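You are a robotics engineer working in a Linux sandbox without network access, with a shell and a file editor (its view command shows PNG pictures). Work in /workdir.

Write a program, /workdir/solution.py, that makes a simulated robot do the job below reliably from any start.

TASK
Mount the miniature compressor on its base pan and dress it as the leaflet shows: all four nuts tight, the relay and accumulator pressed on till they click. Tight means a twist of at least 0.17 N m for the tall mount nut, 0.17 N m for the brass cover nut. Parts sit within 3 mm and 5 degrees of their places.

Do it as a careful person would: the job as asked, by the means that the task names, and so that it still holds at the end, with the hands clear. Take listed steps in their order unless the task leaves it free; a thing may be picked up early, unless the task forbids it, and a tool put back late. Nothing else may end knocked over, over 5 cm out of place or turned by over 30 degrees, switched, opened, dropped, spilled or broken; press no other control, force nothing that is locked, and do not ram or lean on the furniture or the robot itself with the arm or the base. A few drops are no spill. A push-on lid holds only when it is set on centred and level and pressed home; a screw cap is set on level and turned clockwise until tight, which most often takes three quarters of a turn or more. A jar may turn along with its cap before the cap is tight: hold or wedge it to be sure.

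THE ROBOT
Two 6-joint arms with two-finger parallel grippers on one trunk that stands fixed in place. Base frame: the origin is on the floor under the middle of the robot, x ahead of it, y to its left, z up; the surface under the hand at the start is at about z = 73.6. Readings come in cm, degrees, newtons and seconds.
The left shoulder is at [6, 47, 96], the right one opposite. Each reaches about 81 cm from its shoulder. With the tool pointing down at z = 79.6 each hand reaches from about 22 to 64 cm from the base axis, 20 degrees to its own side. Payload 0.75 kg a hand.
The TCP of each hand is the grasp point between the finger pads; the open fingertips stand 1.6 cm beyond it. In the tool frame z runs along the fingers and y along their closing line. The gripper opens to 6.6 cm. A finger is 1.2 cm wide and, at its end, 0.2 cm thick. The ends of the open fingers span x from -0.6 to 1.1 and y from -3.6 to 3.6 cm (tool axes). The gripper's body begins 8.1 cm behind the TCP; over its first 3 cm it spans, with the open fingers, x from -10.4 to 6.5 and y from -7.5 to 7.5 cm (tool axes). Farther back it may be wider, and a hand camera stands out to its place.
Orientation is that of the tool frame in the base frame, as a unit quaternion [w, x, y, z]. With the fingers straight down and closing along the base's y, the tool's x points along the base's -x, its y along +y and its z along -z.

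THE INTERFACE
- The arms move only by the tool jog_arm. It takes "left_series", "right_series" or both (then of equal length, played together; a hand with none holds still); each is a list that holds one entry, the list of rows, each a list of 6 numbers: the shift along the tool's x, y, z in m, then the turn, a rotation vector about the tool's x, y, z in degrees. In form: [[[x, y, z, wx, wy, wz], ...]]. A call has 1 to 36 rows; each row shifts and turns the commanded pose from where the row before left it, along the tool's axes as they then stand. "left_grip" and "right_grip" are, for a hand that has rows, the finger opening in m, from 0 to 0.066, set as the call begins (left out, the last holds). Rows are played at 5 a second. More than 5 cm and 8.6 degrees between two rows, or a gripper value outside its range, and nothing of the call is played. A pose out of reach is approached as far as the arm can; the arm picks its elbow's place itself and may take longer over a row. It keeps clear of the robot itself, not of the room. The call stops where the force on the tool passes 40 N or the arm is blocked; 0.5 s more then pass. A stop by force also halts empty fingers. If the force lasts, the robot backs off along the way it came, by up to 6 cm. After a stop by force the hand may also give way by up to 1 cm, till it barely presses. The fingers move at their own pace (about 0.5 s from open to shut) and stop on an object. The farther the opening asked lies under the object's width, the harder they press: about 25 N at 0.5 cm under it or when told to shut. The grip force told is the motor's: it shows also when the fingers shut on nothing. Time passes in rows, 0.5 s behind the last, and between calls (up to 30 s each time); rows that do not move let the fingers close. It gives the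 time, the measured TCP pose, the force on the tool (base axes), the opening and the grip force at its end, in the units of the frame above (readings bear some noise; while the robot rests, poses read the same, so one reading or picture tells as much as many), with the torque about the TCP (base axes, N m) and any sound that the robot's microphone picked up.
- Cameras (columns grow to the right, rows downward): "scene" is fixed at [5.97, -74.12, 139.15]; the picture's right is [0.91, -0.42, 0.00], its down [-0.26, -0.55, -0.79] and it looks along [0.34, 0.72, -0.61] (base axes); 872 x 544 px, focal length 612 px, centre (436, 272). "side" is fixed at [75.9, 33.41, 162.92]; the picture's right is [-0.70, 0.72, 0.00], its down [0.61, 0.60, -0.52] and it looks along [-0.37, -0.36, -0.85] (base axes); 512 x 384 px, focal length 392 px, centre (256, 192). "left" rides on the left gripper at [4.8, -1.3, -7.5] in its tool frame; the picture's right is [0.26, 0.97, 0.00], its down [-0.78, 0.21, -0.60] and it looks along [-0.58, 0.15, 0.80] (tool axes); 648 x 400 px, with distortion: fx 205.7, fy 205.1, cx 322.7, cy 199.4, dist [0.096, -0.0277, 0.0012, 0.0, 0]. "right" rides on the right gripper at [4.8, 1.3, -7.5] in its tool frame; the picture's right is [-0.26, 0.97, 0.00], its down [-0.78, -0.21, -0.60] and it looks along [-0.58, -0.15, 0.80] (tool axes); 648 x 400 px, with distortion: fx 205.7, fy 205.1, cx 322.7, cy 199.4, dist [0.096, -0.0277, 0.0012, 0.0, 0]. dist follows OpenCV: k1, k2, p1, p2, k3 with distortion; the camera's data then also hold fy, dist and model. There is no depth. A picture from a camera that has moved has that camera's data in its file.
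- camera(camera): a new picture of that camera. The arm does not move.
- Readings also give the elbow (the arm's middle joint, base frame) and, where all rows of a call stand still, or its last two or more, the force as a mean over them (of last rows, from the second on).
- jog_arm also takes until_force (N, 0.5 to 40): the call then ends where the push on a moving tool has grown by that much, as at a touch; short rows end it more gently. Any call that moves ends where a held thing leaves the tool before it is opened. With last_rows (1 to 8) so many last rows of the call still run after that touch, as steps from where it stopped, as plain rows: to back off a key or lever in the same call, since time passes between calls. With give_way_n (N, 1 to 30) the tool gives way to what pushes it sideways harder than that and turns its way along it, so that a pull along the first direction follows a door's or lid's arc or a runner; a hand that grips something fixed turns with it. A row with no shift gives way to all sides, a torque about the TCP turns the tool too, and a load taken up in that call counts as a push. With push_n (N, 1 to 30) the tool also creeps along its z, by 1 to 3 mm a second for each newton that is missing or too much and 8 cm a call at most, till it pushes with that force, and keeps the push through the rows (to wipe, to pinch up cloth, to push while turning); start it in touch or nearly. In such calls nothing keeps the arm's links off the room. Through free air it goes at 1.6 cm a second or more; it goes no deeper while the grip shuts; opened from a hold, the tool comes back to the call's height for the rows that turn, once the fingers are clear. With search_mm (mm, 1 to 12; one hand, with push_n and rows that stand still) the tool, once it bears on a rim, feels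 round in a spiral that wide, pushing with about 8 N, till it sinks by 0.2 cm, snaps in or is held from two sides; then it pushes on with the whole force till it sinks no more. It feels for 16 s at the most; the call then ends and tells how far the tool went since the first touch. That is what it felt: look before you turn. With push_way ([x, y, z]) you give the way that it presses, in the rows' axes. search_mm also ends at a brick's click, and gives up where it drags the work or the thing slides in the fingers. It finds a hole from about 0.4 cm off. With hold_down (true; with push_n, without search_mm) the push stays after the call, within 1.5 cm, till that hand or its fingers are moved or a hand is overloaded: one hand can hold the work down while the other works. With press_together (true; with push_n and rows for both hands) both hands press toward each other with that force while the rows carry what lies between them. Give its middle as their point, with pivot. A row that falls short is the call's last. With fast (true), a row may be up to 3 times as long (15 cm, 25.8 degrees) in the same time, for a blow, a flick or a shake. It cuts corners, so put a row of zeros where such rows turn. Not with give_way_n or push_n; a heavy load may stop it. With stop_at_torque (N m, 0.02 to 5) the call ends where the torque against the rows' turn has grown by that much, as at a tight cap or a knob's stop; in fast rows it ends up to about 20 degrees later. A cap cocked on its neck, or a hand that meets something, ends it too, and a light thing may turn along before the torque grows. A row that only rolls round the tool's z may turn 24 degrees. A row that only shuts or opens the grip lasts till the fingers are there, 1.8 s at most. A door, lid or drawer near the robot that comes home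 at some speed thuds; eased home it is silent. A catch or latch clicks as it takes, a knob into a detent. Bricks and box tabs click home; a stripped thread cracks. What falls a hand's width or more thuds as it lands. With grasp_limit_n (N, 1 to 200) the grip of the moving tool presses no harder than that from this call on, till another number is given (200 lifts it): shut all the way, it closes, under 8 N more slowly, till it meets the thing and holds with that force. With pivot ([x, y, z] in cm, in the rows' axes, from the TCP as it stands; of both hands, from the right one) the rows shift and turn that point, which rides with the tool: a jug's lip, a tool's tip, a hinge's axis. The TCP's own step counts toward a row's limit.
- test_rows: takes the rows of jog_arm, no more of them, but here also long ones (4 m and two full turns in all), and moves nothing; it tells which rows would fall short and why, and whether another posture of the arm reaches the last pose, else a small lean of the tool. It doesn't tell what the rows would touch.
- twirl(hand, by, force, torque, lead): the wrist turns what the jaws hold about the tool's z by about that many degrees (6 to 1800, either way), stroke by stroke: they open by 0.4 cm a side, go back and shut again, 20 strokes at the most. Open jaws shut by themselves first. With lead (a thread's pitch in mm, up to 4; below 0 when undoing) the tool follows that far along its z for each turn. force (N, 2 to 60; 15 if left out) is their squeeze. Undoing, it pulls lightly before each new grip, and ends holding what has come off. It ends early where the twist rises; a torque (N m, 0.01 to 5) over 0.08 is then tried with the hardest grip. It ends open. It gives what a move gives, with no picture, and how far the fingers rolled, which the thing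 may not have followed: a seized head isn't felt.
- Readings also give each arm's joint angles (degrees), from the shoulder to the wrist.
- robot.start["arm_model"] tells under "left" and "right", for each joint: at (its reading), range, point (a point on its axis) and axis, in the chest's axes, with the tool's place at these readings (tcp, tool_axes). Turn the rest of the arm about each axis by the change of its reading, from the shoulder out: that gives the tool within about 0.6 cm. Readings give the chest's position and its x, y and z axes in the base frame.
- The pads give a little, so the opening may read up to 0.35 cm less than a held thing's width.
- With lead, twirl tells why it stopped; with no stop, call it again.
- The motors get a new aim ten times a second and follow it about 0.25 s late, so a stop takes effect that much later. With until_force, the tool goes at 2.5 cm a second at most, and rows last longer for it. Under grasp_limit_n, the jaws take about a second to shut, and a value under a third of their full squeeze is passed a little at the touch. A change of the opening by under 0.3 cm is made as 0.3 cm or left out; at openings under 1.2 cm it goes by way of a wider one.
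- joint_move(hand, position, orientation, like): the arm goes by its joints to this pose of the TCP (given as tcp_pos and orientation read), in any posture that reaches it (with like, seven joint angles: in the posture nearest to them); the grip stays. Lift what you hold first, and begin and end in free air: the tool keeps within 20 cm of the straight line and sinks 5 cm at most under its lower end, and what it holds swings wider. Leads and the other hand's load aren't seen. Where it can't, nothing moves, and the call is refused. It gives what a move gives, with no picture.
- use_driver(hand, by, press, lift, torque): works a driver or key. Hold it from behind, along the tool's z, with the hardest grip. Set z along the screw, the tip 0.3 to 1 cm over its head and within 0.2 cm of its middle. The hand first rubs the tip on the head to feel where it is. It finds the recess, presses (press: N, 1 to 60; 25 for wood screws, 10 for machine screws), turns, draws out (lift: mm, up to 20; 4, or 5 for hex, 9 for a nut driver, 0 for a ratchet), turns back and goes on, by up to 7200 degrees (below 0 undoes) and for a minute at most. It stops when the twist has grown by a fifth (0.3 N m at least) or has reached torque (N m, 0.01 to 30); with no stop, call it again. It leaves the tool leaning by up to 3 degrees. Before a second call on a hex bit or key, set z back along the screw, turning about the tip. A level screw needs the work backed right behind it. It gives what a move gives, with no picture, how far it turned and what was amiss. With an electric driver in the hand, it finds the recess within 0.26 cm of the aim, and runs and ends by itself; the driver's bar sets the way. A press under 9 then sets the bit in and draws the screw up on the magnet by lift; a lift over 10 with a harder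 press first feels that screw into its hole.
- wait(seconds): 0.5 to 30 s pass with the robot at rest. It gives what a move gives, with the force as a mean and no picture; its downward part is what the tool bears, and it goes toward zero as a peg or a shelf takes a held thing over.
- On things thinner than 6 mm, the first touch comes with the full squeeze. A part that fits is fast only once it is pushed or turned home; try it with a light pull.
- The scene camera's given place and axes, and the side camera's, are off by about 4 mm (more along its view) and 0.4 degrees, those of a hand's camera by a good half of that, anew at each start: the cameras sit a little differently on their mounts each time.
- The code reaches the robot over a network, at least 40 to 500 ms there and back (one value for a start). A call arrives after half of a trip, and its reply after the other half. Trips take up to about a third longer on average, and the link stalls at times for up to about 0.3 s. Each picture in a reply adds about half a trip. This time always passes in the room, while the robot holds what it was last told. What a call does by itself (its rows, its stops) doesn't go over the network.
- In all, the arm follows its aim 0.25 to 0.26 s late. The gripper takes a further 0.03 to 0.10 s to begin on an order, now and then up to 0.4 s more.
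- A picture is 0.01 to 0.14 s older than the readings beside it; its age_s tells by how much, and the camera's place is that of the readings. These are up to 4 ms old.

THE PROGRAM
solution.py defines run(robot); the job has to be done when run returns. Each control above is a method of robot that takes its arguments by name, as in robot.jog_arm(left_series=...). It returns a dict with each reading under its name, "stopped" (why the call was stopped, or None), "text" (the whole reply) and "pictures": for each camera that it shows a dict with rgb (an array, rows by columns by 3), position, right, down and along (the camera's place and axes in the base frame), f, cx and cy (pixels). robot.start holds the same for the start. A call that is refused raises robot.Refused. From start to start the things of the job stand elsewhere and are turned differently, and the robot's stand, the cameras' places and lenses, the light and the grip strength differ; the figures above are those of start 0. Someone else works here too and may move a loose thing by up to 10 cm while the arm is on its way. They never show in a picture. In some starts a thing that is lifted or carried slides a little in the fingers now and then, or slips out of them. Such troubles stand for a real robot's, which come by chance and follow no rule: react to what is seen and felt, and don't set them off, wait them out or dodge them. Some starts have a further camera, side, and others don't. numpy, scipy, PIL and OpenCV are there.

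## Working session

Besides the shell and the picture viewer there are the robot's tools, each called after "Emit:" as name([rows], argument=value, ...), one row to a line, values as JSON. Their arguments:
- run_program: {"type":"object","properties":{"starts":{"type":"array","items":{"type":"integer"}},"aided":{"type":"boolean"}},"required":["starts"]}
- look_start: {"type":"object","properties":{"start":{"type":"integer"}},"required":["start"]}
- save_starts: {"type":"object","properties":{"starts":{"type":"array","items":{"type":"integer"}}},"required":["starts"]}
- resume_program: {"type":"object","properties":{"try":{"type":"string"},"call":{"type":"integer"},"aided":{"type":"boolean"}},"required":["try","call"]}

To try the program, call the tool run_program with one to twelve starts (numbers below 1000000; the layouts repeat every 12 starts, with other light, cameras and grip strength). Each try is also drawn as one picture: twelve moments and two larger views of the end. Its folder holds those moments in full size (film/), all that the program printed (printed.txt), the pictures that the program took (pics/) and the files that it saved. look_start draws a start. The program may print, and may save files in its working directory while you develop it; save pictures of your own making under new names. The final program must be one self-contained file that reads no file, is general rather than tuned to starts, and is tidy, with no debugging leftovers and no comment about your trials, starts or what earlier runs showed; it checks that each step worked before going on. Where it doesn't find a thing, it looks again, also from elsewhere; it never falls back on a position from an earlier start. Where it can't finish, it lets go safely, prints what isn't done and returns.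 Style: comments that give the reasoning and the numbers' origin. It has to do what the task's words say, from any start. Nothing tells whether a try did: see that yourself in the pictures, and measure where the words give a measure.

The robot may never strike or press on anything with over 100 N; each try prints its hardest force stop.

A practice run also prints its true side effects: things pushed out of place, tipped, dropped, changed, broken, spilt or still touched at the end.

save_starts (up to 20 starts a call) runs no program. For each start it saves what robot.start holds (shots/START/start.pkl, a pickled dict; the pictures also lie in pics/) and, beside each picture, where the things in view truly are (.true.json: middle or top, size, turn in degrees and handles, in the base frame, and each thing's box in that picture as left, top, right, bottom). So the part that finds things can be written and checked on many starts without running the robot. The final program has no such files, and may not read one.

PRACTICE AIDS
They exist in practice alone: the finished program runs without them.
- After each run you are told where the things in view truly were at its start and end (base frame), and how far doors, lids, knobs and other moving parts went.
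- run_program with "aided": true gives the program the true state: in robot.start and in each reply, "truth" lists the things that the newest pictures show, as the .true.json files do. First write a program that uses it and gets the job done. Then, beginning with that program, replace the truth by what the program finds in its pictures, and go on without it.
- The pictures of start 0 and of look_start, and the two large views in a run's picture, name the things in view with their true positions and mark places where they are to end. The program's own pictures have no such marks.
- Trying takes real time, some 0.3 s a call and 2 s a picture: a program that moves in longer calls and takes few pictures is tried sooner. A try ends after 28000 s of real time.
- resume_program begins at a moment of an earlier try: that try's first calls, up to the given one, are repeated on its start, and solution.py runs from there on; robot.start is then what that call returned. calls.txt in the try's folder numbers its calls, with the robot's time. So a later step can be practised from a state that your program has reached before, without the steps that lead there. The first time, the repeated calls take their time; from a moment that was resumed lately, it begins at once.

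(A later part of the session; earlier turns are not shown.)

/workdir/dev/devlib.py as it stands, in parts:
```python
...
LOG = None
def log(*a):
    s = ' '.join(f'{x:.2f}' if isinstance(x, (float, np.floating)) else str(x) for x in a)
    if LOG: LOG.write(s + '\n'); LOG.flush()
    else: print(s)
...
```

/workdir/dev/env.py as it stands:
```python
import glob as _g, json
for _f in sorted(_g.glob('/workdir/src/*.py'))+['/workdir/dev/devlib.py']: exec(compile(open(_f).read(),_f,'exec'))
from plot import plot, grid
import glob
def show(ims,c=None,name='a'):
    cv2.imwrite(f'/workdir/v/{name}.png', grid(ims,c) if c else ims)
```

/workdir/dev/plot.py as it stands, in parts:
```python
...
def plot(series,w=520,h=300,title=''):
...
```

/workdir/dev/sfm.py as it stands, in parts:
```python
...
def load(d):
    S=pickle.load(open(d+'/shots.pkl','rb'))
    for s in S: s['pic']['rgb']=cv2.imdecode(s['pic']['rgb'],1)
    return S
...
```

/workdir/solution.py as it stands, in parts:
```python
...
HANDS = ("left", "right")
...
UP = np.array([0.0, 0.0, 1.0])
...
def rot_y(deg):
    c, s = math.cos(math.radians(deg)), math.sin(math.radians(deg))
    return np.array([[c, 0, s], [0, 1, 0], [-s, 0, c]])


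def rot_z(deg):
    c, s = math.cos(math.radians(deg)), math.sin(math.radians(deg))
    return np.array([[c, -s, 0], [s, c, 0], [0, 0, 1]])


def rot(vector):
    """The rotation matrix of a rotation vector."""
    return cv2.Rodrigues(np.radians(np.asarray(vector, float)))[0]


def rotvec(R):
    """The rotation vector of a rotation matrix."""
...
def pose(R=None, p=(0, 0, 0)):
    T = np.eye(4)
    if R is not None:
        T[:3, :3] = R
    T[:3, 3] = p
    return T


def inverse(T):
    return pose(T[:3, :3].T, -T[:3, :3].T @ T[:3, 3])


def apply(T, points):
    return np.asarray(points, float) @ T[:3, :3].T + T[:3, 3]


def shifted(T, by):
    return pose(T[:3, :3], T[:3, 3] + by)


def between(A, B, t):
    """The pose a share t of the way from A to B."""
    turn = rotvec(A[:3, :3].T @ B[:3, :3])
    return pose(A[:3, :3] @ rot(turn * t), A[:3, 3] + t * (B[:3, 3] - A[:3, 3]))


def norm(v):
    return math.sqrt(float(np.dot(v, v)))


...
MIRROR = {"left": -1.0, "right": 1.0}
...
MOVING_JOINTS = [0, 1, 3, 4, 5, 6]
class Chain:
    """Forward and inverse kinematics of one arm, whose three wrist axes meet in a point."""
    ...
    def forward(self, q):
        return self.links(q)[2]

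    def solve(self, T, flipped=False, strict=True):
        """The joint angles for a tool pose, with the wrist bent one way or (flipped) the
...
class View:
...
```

View /workdir/v/a.png

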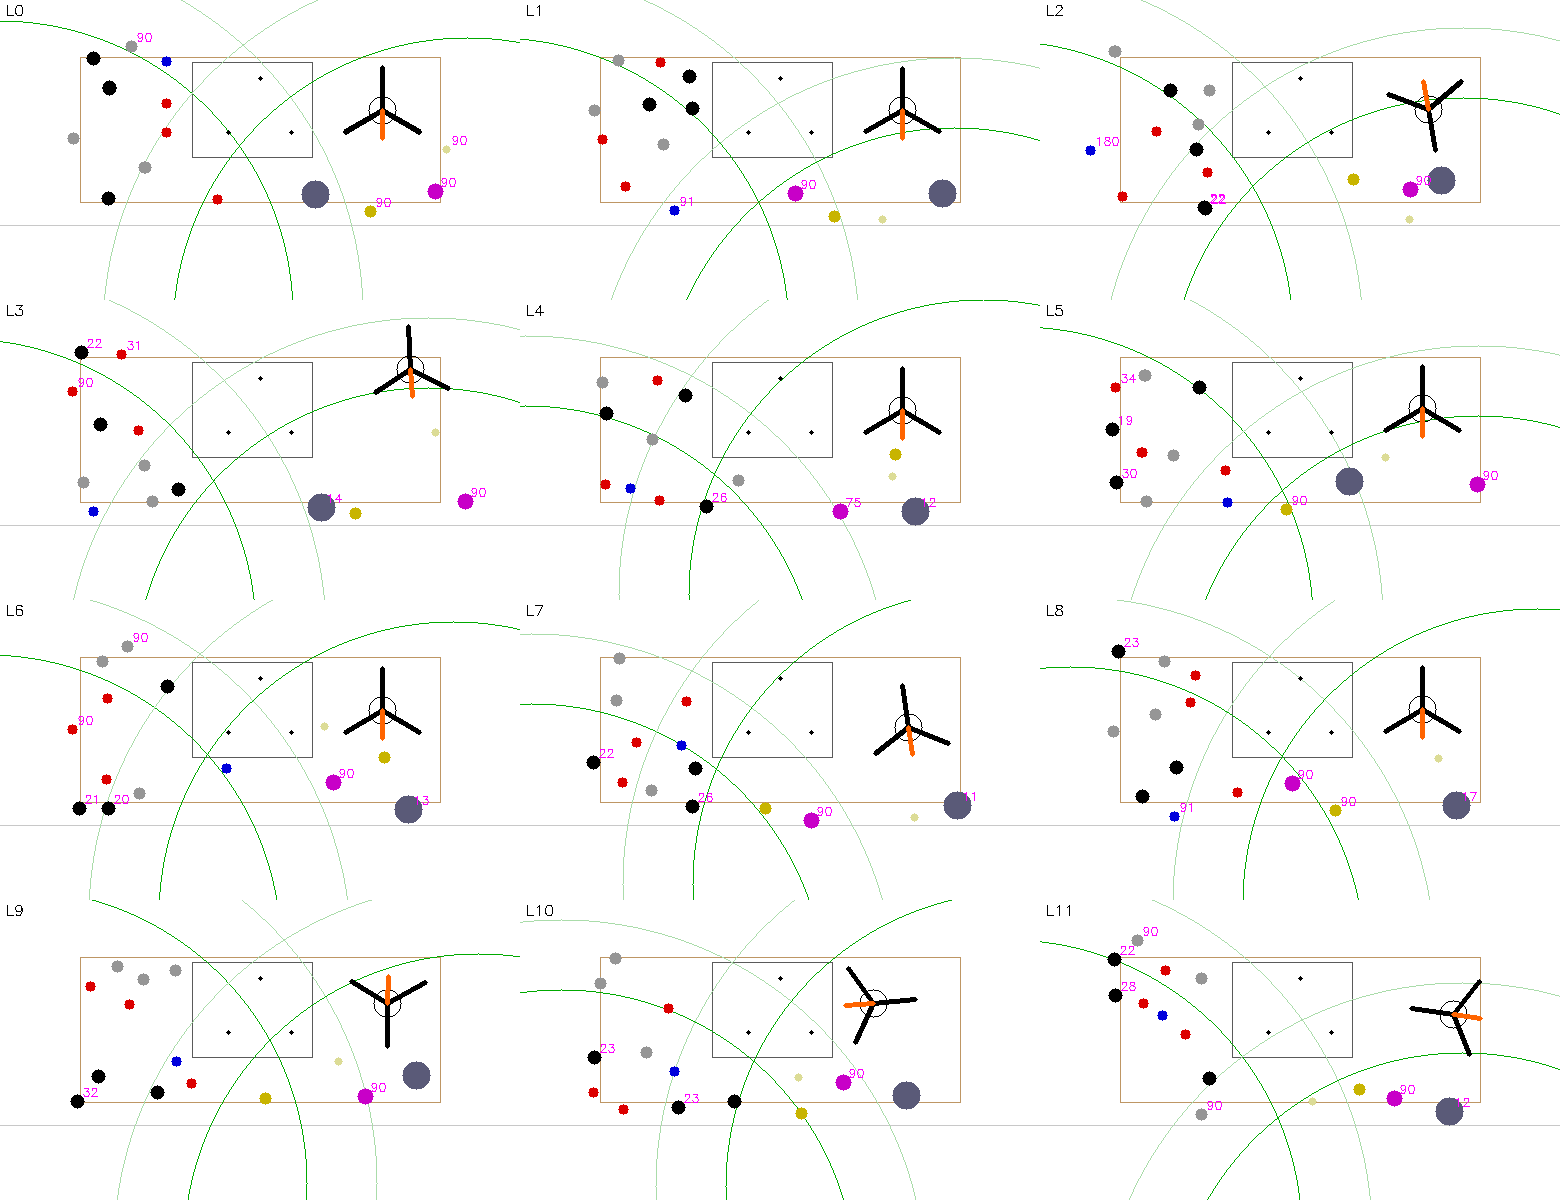

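View /workdir/v/leaf0.png

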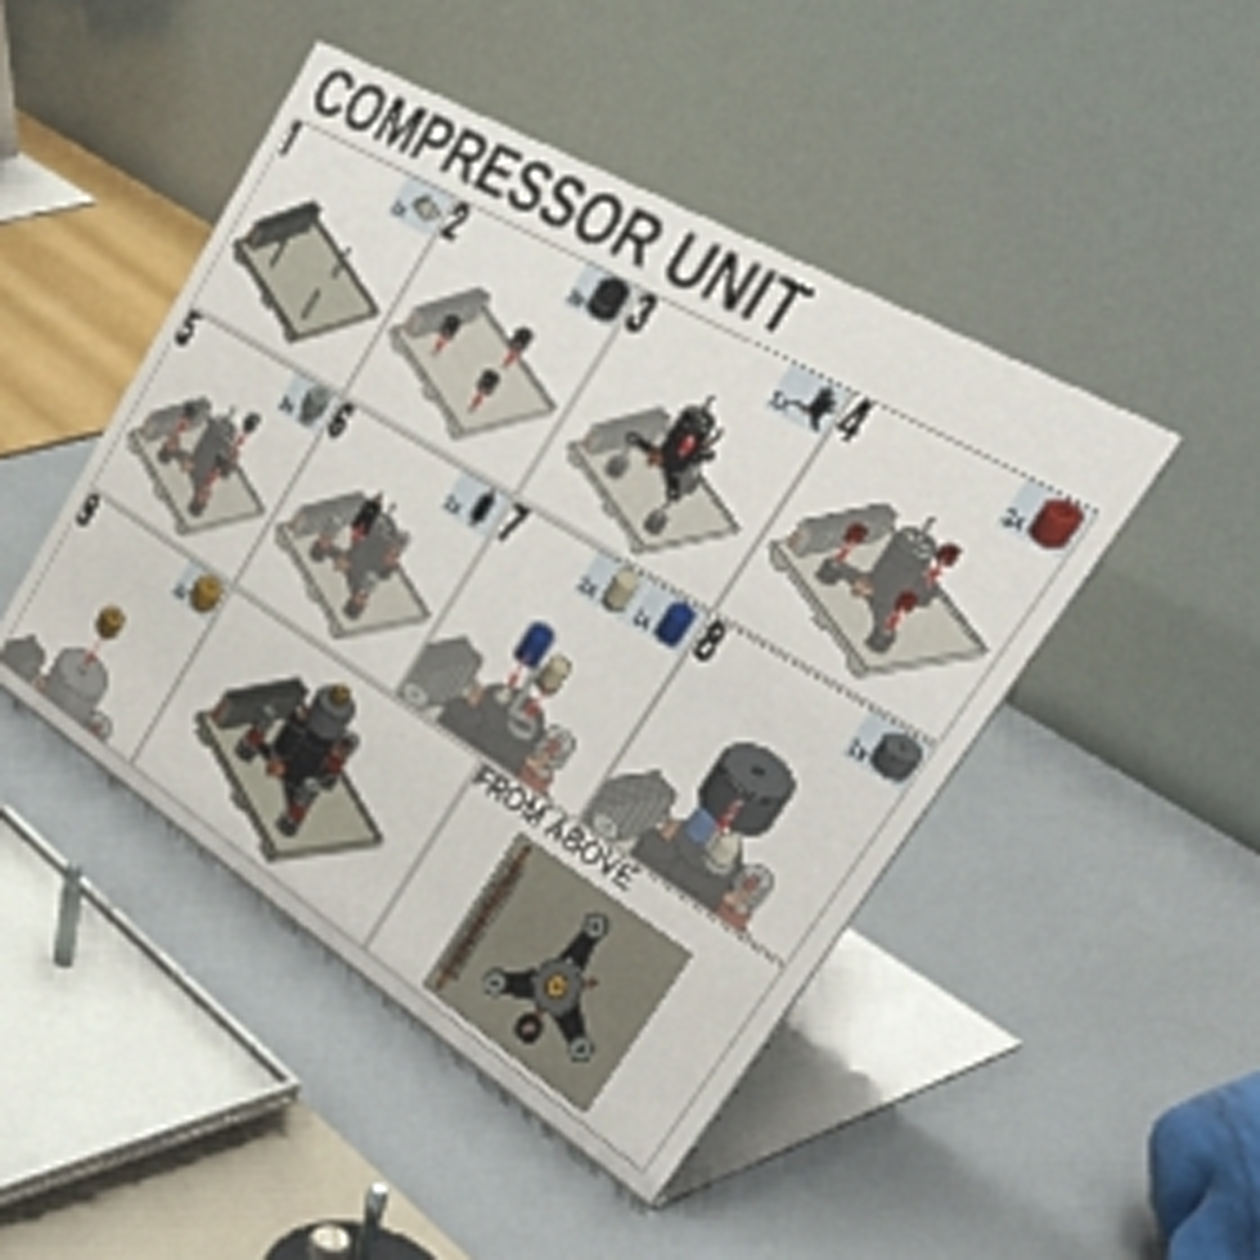

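```bash
cd /workdir; ls runs/008_start0; tail -5 runs/008_start0/calls.txt; cat dev/e7.py; cat dev/plot.py; cat shots/0/pics/000_scene.true.json | head -c 1500
```

```text
calls.txt
film
film.png
pics
printed.txt
solution.py
11 24.0 s jog_arm
12 25.0 s jog_arm
13 25.9 s jog_arm
14 27.5 s jog_arm
15 27.6 s camera
def run(robot):
    g = Rig(robot)
    g.go("left", pose(tool_R(-20), [25,40,108]))
    h="right"
    R=tool_R(90)
    g.go(h, pose(R, [39.6,-4,92]), right_grip=0.04)
    g.go(h, pose(R, [39.4,-4,80]))
    g.go(h, pose(R, [39.4,-4,76.9]),step=0.3)
    g.go(h, g.cmd[h], right_grip=0.0)
    for x in (36,34,32,30,28,26):
        g.go(h, pose(R, [x,-4,77.8]),step=0.3)
    g.go(h, g.meas(h))
    g.go(h, g.meas(h), right_grip=0.04)
    g.go(h, pose(R, [29,-4,90]))
    g.pic('scene')
import numpy as np,cv2
COL=[(200,0,0),(0,0,220),(0,150,0),(0,140,200),(160,0,160),(0,0,0)]
def plot(series,w=520,h=300,title=''):
    im=np.full((h,w,3),255,np.uint8)
    series=[(np.arange(len(s)),np.asarray(s)) if not isinstance(s,tuple) else s for s in series]
    X=np.concatenate([s[0] for s in series]);Y=np.concatenate([s[1] for s in series])
    x0,x1,y0,y1=X.min(),X.max()+1e-9,Y.min(),Y.max()+1e-9
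    for k,(x,y) in enumerate(series):
        p=np.c_[45+(x-x0)/(x1-x0)*(w-55),h-20-(y-y0)/(y1-y0)*(h-40)].astype(np.int32)
        cv2.polylines(im,[p],False,COL[k%6],1,cv2.LINE_AA)
        for a in p: cv2.circle(im,tuple(map(int,a)),1,COL[k%6],-1)
    for t,o in((f'{y1:.2f}',(0,24)),(f'{y0:.2f}',(0,h-20)),(f'{x0:.1f}',(45,h-4)),(f'{x1:.1f}',(w-45,h-4)),(title,(w//2,12))): cv2.putText(im,t,o,0,0.4,(0,0,0),1)
    return im
def grid(ims,c):
    ims=list(ims)
    while len(ims)%c: ims.append(0*ims[0])
    return np.vstack([np.hstack(ims[i:i+c]) for i in range(0,len(ims),c)])
{"time_s": 0.0, "things": [{"name": "miniature compressor", "centre": [51.1, -28.5, 80.3], "size": [15.2, 14.6, 11.6], "yaw": -88.0, "tilt": 0, "foot_top_z": [74.5, 86.1], "handles": [[49.8, -28.6, 80.0]], "box": [526, 313, 631, 424]}, {"name": "black rubber mount", "centre": [30.2, 25.6, 75.4], "size": [3.0, 3.0, 1.8], "yaw": -34.0, "tilt": 0, "foot_top_z": [74.5, 76.3], "box": [325, 206, 341, 222]}, {"name": "red rubber bush", "centre": [43.9, 14.4, 75.3], "size": [2.3, 2.3, 1.6], "yaw": 11.0, "tilt": 0, "foot_top_z": [74.5, 76.1], "box": [415, 221, 427, 234]}, {"name": "black rubber mount", "centre": [58.2, 29.5, 75.4], "size": [3.0, 3.0, 1.8], "yaw": -3.0, "tilt": 0, "foot_top_z": [74.5, 76.3], "box": [447, 169, 461, 183]}, {"name": "red rubber bush", "centre": [49.7, 14.7, 75.3], "size": [2.3, 2.3, 1.6], "yaw": 34.0, "tilt": 0, "foot_top_z": [74.5, 76.1], "box": [442, 213, 454, 222]}, {"name": "black rubber mount", "centre": [52.3, 26.2, 75.4], "size": [3.0, 3.0, 1.8], "yaw": -98.0, "tilt": 0, "foot_top_z": [74.5, 76.3], "box": [428, 181, 443, 196]}, {"name": "red rubber bush", "centre": [30.9, 3.9, 75.3], "size": [2.3, 2.3, 1.6], "yaw": -71.0, "tilt": 0, "foot_top_z": [74.5, 76.1], "box": [369, 269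, 383, 284]}, {"name": "overload protector", "centre": [42.5, -41.7, 74.4], "size": [1.7, 1.7, 2.0], "yaw": -10.0, "tilt": 90, "foot_top_z": [73.2, 75.6], "box": [585, 456, 605, 477]}, {"name": "round terminal cover", "centre": [32.5, -15.8, 76.0], "size": [5.8, 5.8, 3.0], "ya
```

```bash
cd /workdir/dev; cat stiff.py; python3 stiff.py; cat ../runs/008_start0/printed.txt | cut -c1-220 | tail -14
```

```text
import pickle,numpy as np,cv2
from plot import *
from kin import *
J=[0,1,3,4,5,6]
def jac(h,q):
    T=fk(h,q); c=[]
    for j in J:
        q2=np.array(q,float); q2[j]+=1e-3; U=fk(h,q2); c.append(np.r_[(U[:3,3]-T[:3,3])/100,np.radians(rvec(U[:3,:3]@T[:3,:3].T))]/np.radians(1e-3))
    return np.array(c).T
S=pickle.load(open('../runs/007_start0/shots.pkl','rb'))
ims=[]
for h in SIGN:
    E=[];Tq=[]
    for s in S:
        r=s['r']; q=ik(h,read_pose(r,h)); qc=ik(h,s['cmd'][h])
        if q is None or qc is None: continue
        E.append((qc-q)[J]); Tq.append(-jac(h,q).T@np.r_[r[h+'_force'],r[h+'_moment']])
    E=np.array(E);Tq=np.array(Tq)
    for j in range(6):
        o=np.argsort(E[:,j]); ims.append(plot([(E[o,j],Tq[o,j])],260,200,title=h+str(j))); p=np.polyfit(E[:,j],Tq[:,j],1); print(h,j,p[0]*57.3,p[1],np.std(Tq[:,j]-np.polyval(p,E[:,j])))
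cv2.imwrite('../v/a.png',grid(ims,6))
left 0 -54.026238697548315 0.0062605353902310725 0.1890374893062719
left 1 18.229710065502864 0.3207917043429913 0.44328164680379245
left 2 89.66255372730728 0.8376344019696764 0.4431080049241677
left 3 -0.49129178390412315 -0.058215242336692945 0.0783100413268034
left 4 -36.33657088252168 0.05682512189867576 0.48274546157218295
left 5 0.3530107367408472 0.00254648862044134 0.0327256368629167
right 0 13.20146596696767 0.04826989380423503 0.22179591553634181
right 1 46.141809738625405 0.4308576862912206 0.47222894921319425
right 2 87.6480429085607 0.47083408465952187 0.9155554316398844
right 3 2.0435827786234473 0.009062407860378987 0.1019406780158295
right 4 90.32702962312388 -0.2574953563658444 0.5864214330573184
right 5 1.3629974652984038 0.0005413614248915632 0.022343280260798556
left [ 25.01  40.11 108.01] err [0.01 0.11 0.01] [-0.58 -0.01  0.19] None [2.8, -0.6, 0.6] 6.61 2.6
right [39.52 -4.01 92.14] err [-0.08 -0.01  0.14] [ 0.16  0.   -0.16] None [-4.1, -5.3, -1.4] 3.99 5.8
right [39.67 -3.92 80.62] err [0.27 0.08 0.62] [ 0.41 -0.24 -0.16] None [1.3, 0.8, 1.6] 3.99 7.3
right [39.68 -3.78 77.57] err [0.28 0.22 0.67] [ 0.41 -0.24 -0.16] None [1.2, 0.0, 1.7] 3.99 10.1
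right [39.53 -3.71 77.5 ] err [0.13 0.29 0.6 ] [ 0.41 -0.08 -1.46] None [-1.7, -1.7, 10.0] 0.3 11.1
right [38.43 -4.78 77.49] err [ 2.43 -0.78 -0.31] [ 0.81 -1.13 -1.62] None [14.0, 8.4, -2.7] 0.3 14.2
right [37.14 -5.23 77.48] err [ 3.14 -1.23 -0.32] [ 0.24 -1.05 -2.43] None [16.3, 9.6, -1.9] 0.3 16.1
right [35.59 -5.56 77.44] err [ 3.59 -1.56 -0.36] [-0.08 -1.22 -3.32] None [15.9, 7.6, -2.5] 0.3 18.1
right [34.04 -5.71 77.42] err [ 4.04 -1.71 -0.38] [-0.16 -1.3  -3.97] None [17.8, 5.9, -3.5] 0.3 20.1
right [31.92 -5.78 77.35] err [ 3.92 -1.78 -0.45] [-0.41 -1.05 -4.7 ] None [15.7, 5.8, -2.4] 0.3 22.0
right [30.02 -5.75 77.32] err [ 4.02 -1.75 -0.48] [-0.57 -1.05 -5.19] None [14.9, 3.6, -2.1] 0.3 24.0
right [30.04 -5.77 77.32] err [ 0.02 -0.02  0.  ] [ 0.01 -0.   -0.72] None [-2.0, -5.5, -1.7] 0.3 25.0
right [30.07 -5.72 77.32] err [0.03 0.05 0.  ] [ 0.16 -0.01  0.24] None [-1.2, -3.2, 1.0] 3.99 25.9
right [28.81 -4.25 88.68] err [-0.19 -0.25 -1.32] [-1.22  0.41 -0.49] None [0.3, -0.2, -3.8] 3.99 27.5
```

```bash
cd /workdir; cat > src/30_arm.py <<'EOF'
# ---------------------------------------------------------------------------------------------
# One arm: its readings, their calibration, and moves that allow for its soft joints.
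# ---------------------------------------------------------------------------------------------

# The unknown errors of an arm, with the spread to be expected of each: joint zeros, sag of four
# joints under gravity, the base's shift and lean, the hand camera's turn and shift on its mount.
ERROR_SPREAD = np.array([3.0] * 6 + [0.3] * 4 + [0.3] * 3 + [0.2] * 2 + [0.25] * 3 + [0.3] * 3)
# Measured on the arms in free air: a joint's command leads its reading by its gravity load times
# the first figure, and by the second (friction) in the way it last moved.
GRAVITY_LEAD = np.array([0.0, -1.16, -0.5, -0.4, -0.2, 0.0])
FRICTION_LEAD = np.array([0.08, 0.75, 0.44, 0.15, 0.24, 0.15])
STIFFNESS = np.array([90.0, 300.0, 260.0, 25.0, 80.0, 12.0])    # N m per radian
# A row may be 5 cm and 8.6 degrees long.
ROW_SHIFT, ROW_TURN = 4.5, 8.2
TCP = np.zeros(3)


def gravity_loads(q):
    """The share of its greatest gravity load that each joint bears."""
    upper, fore, twist, pitch = np.radians([q[1] + 11, q[1] + q[2], q[3], q[4]])
    return np.array([0, 0.6 * (math.sin(upper) + math.sin(fore)), math.sin(fore),
                     -math.sin(pitch) * math.sin(fore) * math.sin(twist),
                     math.cos(pitch) * math.sin(fore) * math.cos(twist) + math.sin(pitch) * math.cos(fore), 0])


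def row_count(A, B, shift=ROW_SHIFT, turn=ROW_TURN):
    D = inverse(A) @ B
    return max(1, math.ceil(norm(D[:3, 3]) / shift), math.ceil(norm(rotvec(D)) / turn))


def eased(count):
    """Shares of a way for count full rows, with shorter ones at the ends so that nothing swings."""
    steps = np.array([0.5] + [1.0] * (count - 1) + [0.4, 0.1])
    return np.cumsum(steps) / steps.sum()


class Arm:
    def __init__(self, robot, hand):
        self.robot, self.hand = robot, hand
        self.chain = Chain(hand, [6, -47 * MIRROR[hand], 96])
        self.mounts = []
        self.set_errors(np.zeros(len(ERROR_SPREAD)))
        self.note(robot.start)
        self.command = self.q.copy()
        self.command_known = False
        self.friction = np.array([-FRICTION_LEAD, FRICTION_LEAD])
        self.held, self.hold = None, None

    # Readings

    def note(self, reply):
        """The tool's pose is told more finely than the joint angles, so these are taken from it."""
        w, *xyz = reply[self.hand + "_orientation"]
        R = spatial.transform.Rotation.from_quat([*xyz, w]).as_matrix()
        flipped = reply[self.hand + "_joint angles"][5] < 0
        self.q = self.chain.solve(pose(R, reply[self.hand + "_tcp_pos"]), flipped, strict=False)
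        self.opening = reply[self.hand + "_gripper_width"]
        self.force = np.array(reply[self.hand + "_force"], float)
        self.moment = np.array(reply[self.hand + "_moment"], float)
        return reply

    def set_errors(self, errors):
        self.errors = errors
        shoulder = self.chain.shoulder
        self.base = pose(rot([*errors[13:15], 0]), shoulder + errors[10:13]) @ pose(None, -shoulder)
        self.mount_error = pose(rot(errors[15:18]), errors[18:21])

    def joint_errors(self, q):
        """What the joints truly stand beyond their readings q."""
        return self.errors[:6] + gravity_loads(q) * [0, *self.errors[6:10], 0]

    def tool_at(self, q):
        return self.base @ self.chain.forward(q + self.joint_errors(q))

    def camera_at(self, q):
        return self.tool_at(q) @ self.mount @ self.mount_error

    @property
    def tool(self):
        return self.tool_at(self.q)

    def joints_for(self, T, strict=True):
        """The readings at which the tool truly stands at T; None where it cannot."""
        q = self.chain.solve(inverse(self.base) @ T, strict=strict)
        return None if q is None else q - self.joint_errors(q - self.errors[:6])

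    def jacobian(self, q, point):
        """How a point of the tool shifts (cm) and the tool turns with a degree of each joint."""
        T = self.chain.forward(q)
        moved = [self.chain.forward(q + step) for step in 1e-3 * np.eye(6)]
        return np.array([[*(apply(U, point) - apply(T, point)), *rotvec(U[:3, :3] @ T[:3, :3].T)] for U in moved]).T / 1e-3

    def look(self):
        """A picture from this hand's camera."""
        picture = self.robot.camera(camera=self.hand)["pictures"][self.hand]
        u, _, vt = np.linalg.svd(np.column_stack([picture["right"], picture["down"], picture["along"]]))
        told = pose(u @ vt, picture["position"])
        if len(self.mounts) < 12:
            # Readings are rounded, so the camera's nominal mount is a mean over the first pictures.
            self.mounts.append(inverse(self.chain.forward(self.q)) @ told)
            self.mount = np.mean(self.mounts, axis=0)
        return View(self, picture, told)

    # Moves

    def play(self, commands, opening=None, **options):
        """Send joint commands as rows. It ends early where the robot stops a call."""
        if opening is not None:
            options[self.hand + "_grip"] = min(0.066, max(0.0, opening / 100))
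        rows, T = [], self.chain.forward(self.command)
        for q in commands:
            start, end = T, self.chain.forward(q)
            count = row_count(start, end)
            for i in range(1, count + 1):
                step = inverse(T) @ between(start, end, i / count)
                rows.append(np.concatenate([step[:3, 3] / 100, rotvec(step)]).round(7).tolist())
                T = T @ step
        self.command = np.array(commands[-1])
        for first in range(0, len(rows), 36):
            reply = self.note(self.robot.jog_arm(**{self.hand + "_series": [rows[first:first + 36]]}, **options))
            if reply["stopped"]:
                self.lose_command()
                break
        return reply

    def lose_command(self):
        """After the robot has steered by itself, its command is taken to be where it stands."""
        self.command = self.q + GRAVITY_LEAD * gravity_loads(self.q)
        self.command_known = False

    def restate(self, q):
        """Rows are relative, so they carry any error in the command on; a joint move sets it anew."""
        T = self.chain.forward(q)
        x, y, z, w = spatial.transform.Rotation.from_matrix(T[:3, :3]).as_quat().tolist()
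        self.note(self.robot.joint_move(hand=self.hand, position=T[:3, 3].tolist(), orientation=[w, x, y, z],
                                        like=np.insert(q, 2, 0.0).tolist()))
        self.command, self.command_known = np.array(q, float), True

    def follow(self, goals, free=True, **options):
        """Pass through these joint readings. Each joint's command leads by what gravity and
        friction take; a move that ends in free air measures that lead anew."""
        lead = self.command - self.q - GRAVITY_LEAD * gravity_loads(self.q)
        lead = np.clip(lead, self.friction.min(0), self.friction.max(0))
        joints, last, way, commands = np.arange(6), self.q, np.full(6, -1), []
        for q in goals:
            moves = np.abs(q - last) > 0.02
            way = np.where(moves, q > last, way)
            last, lead = np.where(moves, q, last), np.where(moves, self.friction[way, joints], lead)
            commands.append(q + GRAVITY_LEAD * gravity_loads(q) + lead)
        reply = self.play(commands, **options)
        if free and self.command_known:
            lead = self.command - self.q - GRAVITY_LEAD * gravity_loads(self.q)
            usual = FRICTION_LEAD * (2 * way - 1)
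            self.friction[way[way >= 0], way >= 0] = np.clip(lead, usual - 0.8, usual + 0.8)[way >= 0]
        return reply

    def glide(self, T, pace=1.0, point=TCP, **options):
        """Go straight to T, by pace cm a row."""
        start = self.tool
        shares = eased(row_count(start, T, pace, min(ROW_TURN, 5 * pace)))
        goals = np.array([self.joints_for(between(start, T, t), strict=False) for t in shares])
        # Shoulder and elbow stick, and cannot make very small steps. The other joints then put
        # the given point of the tool right, at the price of a slight lean.
        stuck = np.abs(goals[-1] - self.q) < [0, 0.1, 0.25, 0, 0, 0]
        change = np.where(stuck, self.q - goals[-1], 0)
        J = self.jacobian(goals[-1], point) * np.array([[100, 100, 10, 2, 2, 2]]).T
        change[~stuck] = np.linalg.lstsq(J[:, ~stuck], -J @ change, rcond=None)[0]
        goals += shares[:, None] * change
        if np.abs(goals - self.q)[:, stuck].max(initial=0) < 0.1:
            goals[:, stuck] = self.q[stuck]
        return self.follow(goals, **options)

    def miss(self, T, point=TCP):
        return apply(self.tool, point) - apply(T, point)

    def settle(self, T, point=TCP, within=0.04, within_height=0.15):
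        """Correct in free air until the point is where T has it."""
        for _ in range(5):
            miss = self.miss(T, point)
            if norm(miss[:2]) < within and abs(miss[2]) < within_height:
                break
            self.glide(T, 0.3, point)

    def set_opening(self, opening, **options):
        return self.play([self.command], opening, **options)


EOF
cat >> dev/devlib.py <<'EOF'
class Logged:
    """Wraps the robot: counts and logs calls."""
    def __init__(self, robot, n=0): self._r=robot; self.start=robot.start; self.Refused=robot.Refused; self.n=n; self.last=robot.start
    def __getstate__(self): return dict(n=self.n)
    def __setstate__(self, s): self.n=s['n']
    def __getattr__(self, name):
        if name.startswith('_'): raise AttributeError(name)
        def call(**kw):
            try: r=getattr(self._r,name)(**kw)
            except self._r.Refused as e: log('   REFUSED',name,str(e)[:300]); raise
            self.n+=1
            if name!='camera':
                self.last=r
                hs=[kw['hand']] if 'hand' in kw else [h for h in HANDS if h+'_series' in kw]
                extra=[l for l in r['text'].split('\n') if l and not l.startswith(('left_','right_','clock','chest'))]
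                for h in hs: log('     #',self.n,name,h[0],len(kw.get(h+'_series',[[]])[0]),{k:v for k,v in kw.items() if k not in(h+'_series','hand','position','orientation','like')} or '',r['clock'],r[h+'_tcp_pos'],'F',r[h+'_force'],'w',r[h+'_gripper_width'],r[h+'_grip_force'],r['stopped'] or '',' | '.join(extra)[:400])
            return r
        return call
EOF
cat > dev/e9.py <<'EOF'
PARK=np.array([-10,-15,100,0,95,0.])
def run(robot):
    global LOG; LOG=open('log.txt','w')
    robot=Logged(robot)
    arms=[Arm(robot,h) for h in HANDS]
    for a in arms: a.restate(PARK)
    for a in arms:
        for reach,tilt,yaw in ((44,0,0),(56,0,40),(66,40,0)):
            s=MIRROR[a.hand]
            T=pose(rot_z(s*(62+yaw))@rot_y(180-tilt),a.chain.shoulder+rot_z(s*62)@[reach,0,2])
            q=a.chain.solve(T)
            if q is None: continue
            a.restate(q)
            for dz in (-3,0,0,-2,0,-1,-1,-1,3,0,-2,0):
                T=shifted(T,UP*dz); a.glide(T,0.6)
                log(a.hand,reach,dz,a.miss(T),rotvec(a.tool[:3,:3]@T[:3,:3].T),a.q-a.joints_for(T),a.friction.ravel())
        a.restate(PARK)
    print(robot.last['text'])
EOF
cat src/[1-4]*.py dev/devlib.py dev/e9.py > solution.py
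```

```text
(no output)
```

Emit:
run_program(starts=[0])

```text
start 0: the program ran to its end; ended at 125 s after 82 calls; force stops 0; side effects: none; picture: runs/010_start0/film.png
truly, at the start (base frame, cm): miniature compressor middle [51.1, -28.5, 80.3], turned -88.0 degrees; black rubber mount middle [30.2, 25.6, 75.4], turned -34.0 degrees; red rubber bush middle [43.9, 14.4, 75.3], turned 11.0 degrees; black rubber mount middle [58.2, 29.5, 75.4], turned -3.0 degrees; red rubber bush middle [49.7, 14.7, 75.3], turned 34.0 degrees; black rubber mount middle [52.3, 26.2, 75.4], turned -98.0 degrees; red rubber bush middle [30.9, 3.9, 75.3], turned -71.0 degrees; overload protector middle [42.5, -41.7, 74.4], turned -10.0 degrees; round terminal cover middle [32.5, -15.8, 76.0], turned -72.0 degrees; tall mount nut middle [36.7, 18.6, 75.8], turned -179.0 degrees; tall mount nut middle [41.9, 33.1, 74.9], turned 16.0 degrees; tall mount nut middle [60.7, 22.0, 74.8], turned -89.0 degrees; suction accumulator middle [34.0, -39.7, 76.1], turned 59.0 degrees; blue start relay middle [58.1, 14.9, 75.5], turned -127.0 degrees; brass cover nut middle [29.5, -26.8, 74.7], turned 106.0 degrees; beige kit board middle [45.0, -4.2, 74.7], turned -88.0 degrees
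truly, at the end (base frame, cm): miniature compressor middle [51.1, -28.5, 80.3], turned -88.0 degrees; black rubber mount middle [30.2, 25.6, 75.4], turned -34.0 degrees; red rubber bush middle [43.9, 14.4, 75.3], turned 11.0 degrees; black rubber mount middle [58.2, 29.5, 75.4], turned -3.0 degrees; red rubber bush middle [49.7, 14.7, 75.3], turned 34.0 degrees; black rubber mount middle [52.3, 26.2, 75.4], turned -98.0 degrees; red rubber bush middle [30.9, 3.9, 75.3], turned -71.0 degrees; overload protector middle [42.5, -41.7, 74.4], turned -10.0 degrees; round terminal cover middle [32.5, -15.8, 76.0], turned -72.0 degrees; tall mount nut middle [36.7, 18.6, 75.8], turned -179.0 degrees; tall mount nut middle [41.9, 33.1, 74.9], turned 16.0 degrees; tall mount nut middle [60.7, 22.0, 74.8], turned -89.0 degrees; suction accumulator middle [34.0, -39.7, 76.1], turned 59.0 degrees; blue start relay middle [58.1, 14.9, 75.5], turned -127.0 degrees; brass cover nut middle [29.5, -26.8, 74.7], turned 106.0 degrees; folded work shirt middle [49.6, -61.5, 76.5], turned -87.0 degrees
clock: 124.5
left_tcp_pos: [33.64, 51.83, 108.59]
left_orientation: [-0.009, -0.086, 0.996, -0.001]
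left_force: [3.9, 0.9, 1.1]
left_moment: [0.01, 0.01, 0.0]
left_gripper_width: 6.61
left_grip_force: 0.2
left_joint angles: [-9.9, -14.0, 0.0, 100.2, 0.0, 95.0, -0.1]
left_elbow: [4.51, 46.71, 126.51]
right_tcp_pos: [33.76, -51.84, 108.61]
right_orientation: [-0.008, 0.085, 0.996, 0.0]
right_force: [4.0, -1.1, 1.7]
right_moment: [-0.05, -0.1, 0.02]
right_gripper_width: 6.61
right_grip_force: 0.0
right_joint angles: [-9.8, -13.9, 0.0, 100.0, -0.1, 94.8, -0.1]
right_elbow: [4.61, -46.79, 126.6]
chest position: [0.02, 0.02, 96.01]
chest axes: [[1.0, -0.0001, 0.0], [0.0001, 1.0, 0.0], [0.0, 0.0, 1.0]]
```

```bash
cd /workdir; grep -v '#' runs/010_start0/log.txt | grep right | cut -c1-112; head -5 runs/010_start0/log.txt
```

```text
right 44 -3 [-0.03 -0.11 -0.25] [-0.26 -0.02  0.01] [ 0.03  0.06  0.4  -0.14 -0.25  0.06] [-0.08 -0.75 -0.44 -0.
right 44 0 [-0.05  0.03  0.12] [-0.12  0.2  -0.15] [ 0.02  0.08 -0.36  0.12  0.47  0.14] [-0.1  -0.75 -0.17 -0.1
right 44 0 [0.01 0.05 0.04] [-0.    0.    0.52] [ 0.02  0.08 -0.19  0.    0.12 -0.5 ] [-0.1  -0.75 -0.17 -0.15  
right 44 -2 [0.07 0.08 0.25] [-0.06  0.1   0.26] [-0.06  0.11 -0.67  0.06  0.66 -0.34] [-0.1  -0.75 -0.17 -0.15 
right 44 0 [ 0.02  0.02 -0.05] [ 0.06 -0.1   0.01] [ 0.01  0.02  0.07 -0.06 -0.19  0.03] [-0.1  -0.77 -0.17 -0.0
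right 44 -1 [-0.03 -0.06 -0.04] [ 0.06 -0.1  -0.51] [ 0.02 -0.15  0.32 -0.06 -0.26  0.55] [-0.1  -0.77 -0.17 -0.
right 44 -1 [-0.01 -0.04  0.07] [ 0.06 -0.1  -0.25] [ 0.01 -0.18  0.14 -0.06 -0.06  0.28] [-0.11 -0.77 -0.17 -0.
right 44 -1 [ 0.04  0.06 -0.02] [-0.    0.    0.26] [-0.01  0.14 -0.19  0.    0.04 -0.27] [-0.11 -0.77 -0.17 -0.
right 44 3 [ 0.02  0.01 -0.08] [ 0.22 -0.14 -0.41] [-0.01 -0.08  0.28 -0.02 -0.46  0.4 ] [-0.11 -0.69 -0.45 -0.0
right 44 0 [0.03 0.06 0.16] [ 0.22 -0.14  0.01] [ 0.01 -0.13 -0.12 -0.02 -0.01  0.01] [-0.11 -0.69 -0.23 -0.09 -
right 44 -2 [ 0.02 -0.01 -0.02] [ 0.06 -0.1   0.01] [-0.01 -0.04  0.11 -0.06 -0.16  0.01] [-0.11 -0.69 -0.23 -0.
right 44 0 [-0.12 -0.03 -0.17] [0.14 0.22 0.01] [ 0.   -0.04  0.41  0.28 -0.39 -0.11] [-0.11 -0.69 -0.23 -0.09  
right 56 -3 [ 0.05 -0.09 -0.31] [-0.52  0.27  0.34] [-0.08  0.53 -0.39 -0.01  0.45 -0.42] [-0.11 -1.22 -0.23 -0.
right 56 0 [ 0.06 -0.07 -0.13] [ 0.09 -0.07 -0.07] [-0.08 -0.35  0.91 -0.02 -0.67 -0.01] [-0.11 -0.87 -0.23 -0.0
right 56 0 [-0.1  -0.01 -0.07] [-0.   -0.    0.02] [ 0.09 -0.25  0.61 -0.   -0.36  0.07] [-0.11 -0.87 -0.84 -0.0
right 56 -2 [0.05 0.01 0.08] [-0.09  0.07 -0.07] [-0.05  0.3  -0.71  0.02  0.52  0.03] [-0.06 -1.16 -0.84 -0.09 
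right 56 0 [ 0.02 -0.04  0.03] [-0.09  0.07 -0.07] [-0.04  0.07 -0.19  0.02  0.23  0.03] [-0.06 -1.23 -0.84 -0.1
right 56 -1 [ 0.04 -0.02  0.19] [ 0.18 -0.14  0.02] [-0.03 -0.26  0.12 -0.04 -0.09 -0.05] [-0.06 -0.97 -0.84 -0.
right 56 -1 [-0.12  0.04 -0.46] [-0.09  0.07  0.02] [ 0.12  0.14  0.61  0.02 -0.64  0.1 ] [-0.06 -0.97 -0.84 -0.
right 56 -1 [-0.05  0.08  0.1 ] [-0.   -0.    0.02] [ 0.09  0.15 -0.46 -0.    0.32  0.07] [-0.15 -0.97 -0.84 -0.
right 56 3 [0.12 0.1  0.67] [ 0.36 -0.29 -0.07] [-0.03  0.07 -1.42 -0.09  0.89  0.04] [-0.12 -1.05  0.36 -0.07 -
right 56 0 [0.09 0.01 0.25] [ 0.09 -0.07 -0.07] [-0.07  0.09 -0.65 -0.02  0.45  0.  ] [-0.12 -1.05  0.36 -0.07 -
right 56 -2 [-0.08 -0.09 -0.22] [-0.27  0.22  0.18] [ 0.01  0.05  0.34  0.07 -0.04 -0.17] [-0.12 -1.05  0.36 -0.
right 56 0 [-0.05 -0.01 -0.  ] [-0.16 -0.02  0.18] [ 0.08  0.06 -0.12 -0.09  0.19 -0.1 ] [-0.12 -1.05  0.36  0.0
right 66 -3 [ 0.04 -0.04 -0.2 ] [-0.26  0.19 -0.08] [-0.06  0.22 -0.14  0.03  0.24  0.02] [-0.06 -1.26  0.36  0.
right 66 0 [ 0.03 -0.08 -0.09] [-0.08  0.17 -0.16] [-0.07 -0.02  0.15  0.05  0.02  0.1 ] [-0.06 -1.19  0.36 -0.0
right 66 0 [-0.14  0.02 -0.04] [-0.05 -0.03  0.12] [ 0.12 -0.09  0.22 -0.06 -0.11  0.02] [-0.06 -1.19  0.36  0.0
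right 66 -2 [-0.09 -0.04 -0.19] [-0.32 -0.07  0.16] [ 0.08  0.05  0.18 -0.18  0.03 -0.06] [-0.14 -1.19  0.36  0.
right 66 0 [ 0.   -0.09 -0.53] [ 0.14  0.3  -0.18] [-0.1   0.11  0.83  0.35 -0.92 -0.01] [-0.04 -1.19  0.36  0.0
right 66 -1 [-0.07 -0.13 -0.1 ] [-0.14  0.43 -0.36] [-0.01 -0.13  0.28  0.03  0.17  0.44] [-0.04 -1.19  0.36  0.
right 66 -1 [-0.04 -0.21 -0.36] [-0.53  0.15 -0.03] [-0.03  0.02  0.44 -0.16  0.08  0.06] [-0.04 -1.19  0.36  0.
right 66 -1 [-0.03 -0.05 -0.28] [-0.37  0.15  0.33] [-0.07  0.24 -0.06  0.41  0.23 -0.68] [-0.04 -1.19  0.36  0.
right 66 3 [-0.09 -0.03 -0.47] [-0.21  0.08  0.4 ] [-0.03  0.21  0.45  0.42 -0.44 -0.68] [-0.04 -1.4  -0.09 -0.2
right 66 0 [0.02 0.02 0.19] [ 0.33 -0.01 -0.19] [-0.01 -0.19  0.1  -0.   -0.21  0.23] [-0.04 -1.21 -0.2  -0.26 -
right 66 -2 [0.   0.07 0.01] [ 0.36  0.01 -0.28] [ 0.04 -0.01  0.15 -0.13 -0.45  0.47] [-0.04 -1.21 -0.2  -0.26 
right 66 0 [-0.02 -0.19 -0.28] [-0.59 -0.4   0.28] [ 0.03 -0.07  0.53 -0.58 -0.13 -0.12] [-0.07 -1.21 -0.2  -0.2
     # 1 joint_move l 0  2.10 [33.64, 51.79, 108.68] F [4.1, 0.7, 1.1] w 6.61 0.10  
     # 2 joint_move r 0  4.30 [33.6, -51.81, 108.62] F [4.5, 0.3, 2.1] w 6.61 0.10  
     # 3 joint_move l 0  6.50 [26.44, 8.52, 97.37] F [-2.0, 3.9, -0.5] w 6.61 0.00  
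     # 4 jog_arm l 7  8.40 [26.56, 8.16, 94.98] F [0.5, -0.6, 2.0] w 6.61 0.00  left joints allow a turn about the tool's z of: [170.0, -170.0]
left 44 -3 [-0.1   0.01 -0.02] [-0.1   0.06  0.15] [ 0.06 -0.13  0.24  0.1  -0.17  0.19] [-0.14 -0.75 -0.44 -0.15 -0.07 -0.34  0.08  0.88  0.2   0.05  0.24  0.15]
```

```bash
cd /workdir; cat > dev/e9.py <<'EOF'
PARK=np.array([-10,-15,100,0,95,0.])
def run(robot):
    global LOG; LOG=open('log.txt','w')
    robot=Logged(robot)
    arms=[Arm(robot,h) for h in HANDS]; D=[]
    for a in arms: a.restate(PARK)
    a=arms[1]; s=1
    T=pose(rot_z(s*(62+20))@rot_y(180),a.chain.shoulder+rot_z(s*62)@[55,0,-6])
    q0=a.chain.solve(T); a.restate(q0)
    tri=np.r_[np.arange(0,8),np.arange(8,-8,-1),np.arange(-8,9)]
    for step in ([0.04,0,0.15,0,0,0.1],[0,0.2,0,0.08,0,0],[0,0,0,0,0.08,0]):
        for k in tri:
            r=a.play([q0+k*np.array(step)]); q1=a.q.copy()
            r2=a.play([a.command]*2)
            D.append((a.command-q0,q1-q0,a.q-q0,np.array(r2['right_joint angles'])[MOVING_JOINTS]-q0))
    pickle.dump(np.array(D),open('d.pkl','wb'))
EOF
cat src/[1-4]*.py dev/devlib.py dev/e9.py > solution.py
```

```text
(no output)
```

Emit:
run_program(starts=[0])

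```text
start 0: the program ran to its end; ended at 223 s after 249 calls; force stops 0; side effects: none; picture: runs/011_start0/film.png
truly, at the start (base frame, cm): miniature compressor middle [51.1, -28.5, 80.3], turned -88.0 degrees; black rubber mount middle [30.2, 25.6, 75.4], turned -34.0 degrees; red rubber bush middle [43.9, 14.4, 75.3], turned 11.0 degrees; black rubber mount middle [58.2, 29.5, 75.4], turned -3.0 degrees; red rubber bush middle [49.7, 14.7, 75.3], turned 34.0 degrees; black rubber mount middle [52.3, 26.2, 75.4], turned -98.0 degrees; red rubber bush middle [30.9, 3.9, 75.3], turned -71.0 degrees; overload protector middle [42.5, -41.7, 74.4], turned -10.0 degrees; round terminal cover middle [32.5, -15.8, 76.0], turned -72.0 degrees; tall mount nut middle [36.7, 18.6, 75.8], turned -179.0 degrees; tall mount nut middle [41.9, 33.1, 74.9], turned 16.0 degrees; tall mount nut middle [60.7, 22.0, 74.8], turned -89.0 degrees; suction accumulator middle [34.0, -39.7, 76.1], turned 59.0 degrees; blue start relay middle [58.1, 14.9, 75.5], turned -127.0 degrees; brass cover nut middle [29.5, -26.8, 74.7], turned 106.0 degrees; beige kit board middle [45.0, -4.2, 74.7], turned -88.0 degrees
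truly, at the end (base frame, cm): miniature compressor middle [51.1, -28.5, 80.3], turned -88.0 degrees; black rubber mount middle [30.2, 25.6, 75.4], turned -34.0 degrees; red rubber bush middle [43.9, 14.4, 75.3], turned 11.0 degrees; black rubber mount middle [58.2, 29.5, 75.4], turned -3.0 degrees; red rubber bush middle [49.7, 14.7, 75.3], turned 34.0 degrees; black rubber mount middle [52.3, 26.2, 75.4], turned -98.0 degrees; red rubber bush middle [30.9, 3.9, 75.3], turned -71.0 degrees; overload protector middle [42.5, -41.7, 74.4], turned -10.0 degrees; round terminal cover middle [32.5, -15.8, 76.0], turned -72.0 degrees; tall mount nut middle [36.7, 18.6, 75.8], turned -179.0 degrees; tall mount nut middle [41.9, 33.1, 74.9], turned 16.0 degrees; tall mount nut middle [60.7, 22.0, 74.8], turned -89.0 degrees; suction accumulator middle [34.0, -39.7, 76.1], turned 59.0 degrees; blue start relay middle [58.1, 14.9, 75.5], turned -127.0 degrees; brass cover nut middle [29.5, -26.8, 74.7], turned 106.0 degrees; beige kit board middle [45.0, -4.2, 74.7], turned -88.0 degrees
```

```bash
cd /workdir/dev; python3 -c "
from env import *
D=pickle.load(open('../runs/011_start0/d.pkl','rb'))
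show([plot([D[:,0,j],D[:,1,j],D[:,2,j]],700,260,str(j)) for j in range(6)],2)
print((D[:,3]-D[:,2]).std(0))
"
```

```text
[0.04 0.05 0.1  0.05 0.09 0.05]
```

View /workdir/v/a.png

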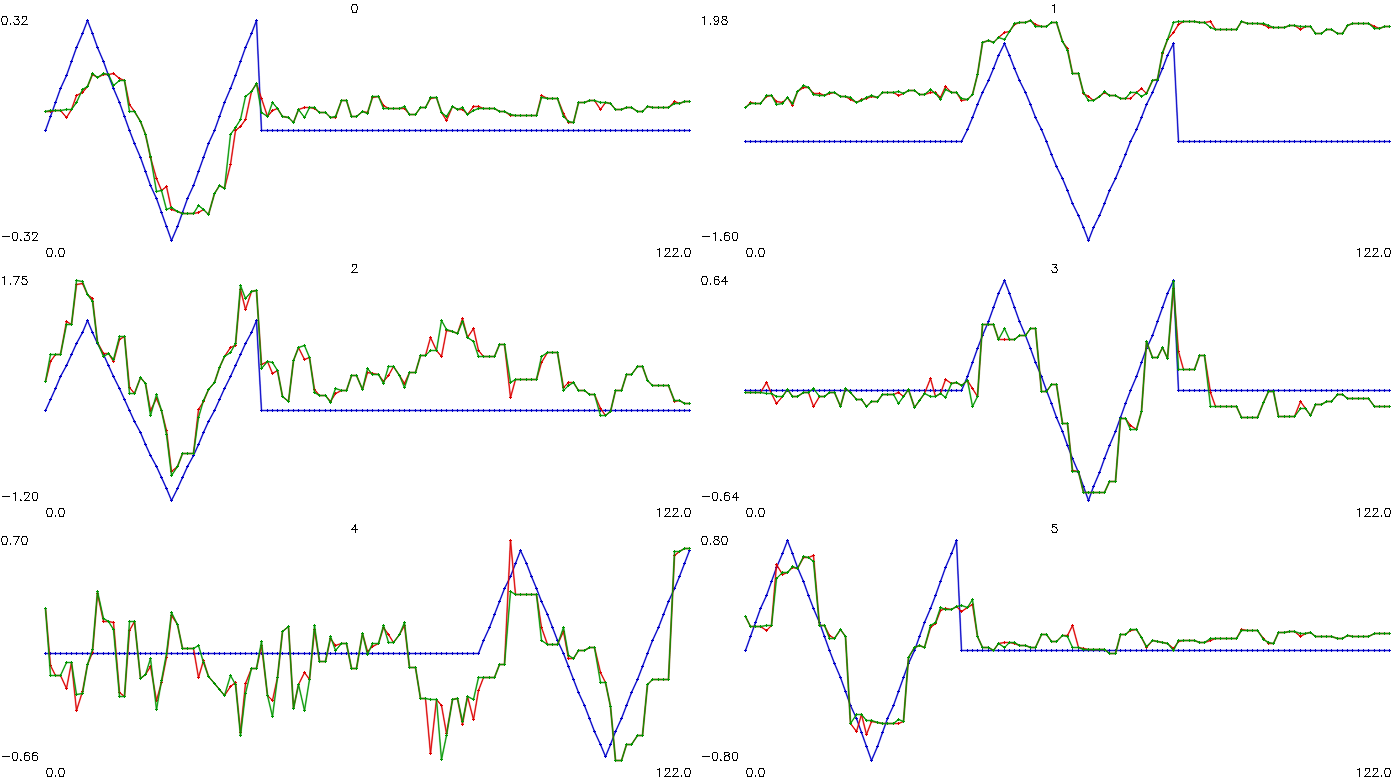

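```bash
cd /workdir/dev; python3 -c "
from env import *
D=pickle.load(open('../runs/011_start0/d.pkl','rb'))
c=Chain('right',[6,-47,96]); T=pose(rot_z(82)@rot_y(180),c.shoulder+rot_z(62)@[55,0,-6]); q0=c.solve(T)
def cart(d):
    U=c.forward(q0+d); return np.r_[(U[:3,3]-T[:3,3])@rot_z(62),rotvec(U[:3,:3]@T[:3,:3].T)@rot_z(62)]
C=np.array([[cart(d) for d in r] for r in D])
show([plot([C[:,0,j],C[:,3,j],C[:,2,j]],700,260,str(j)) for j in (0,3,1,4,2,5)],2)
"
```

```text
(no output)
```

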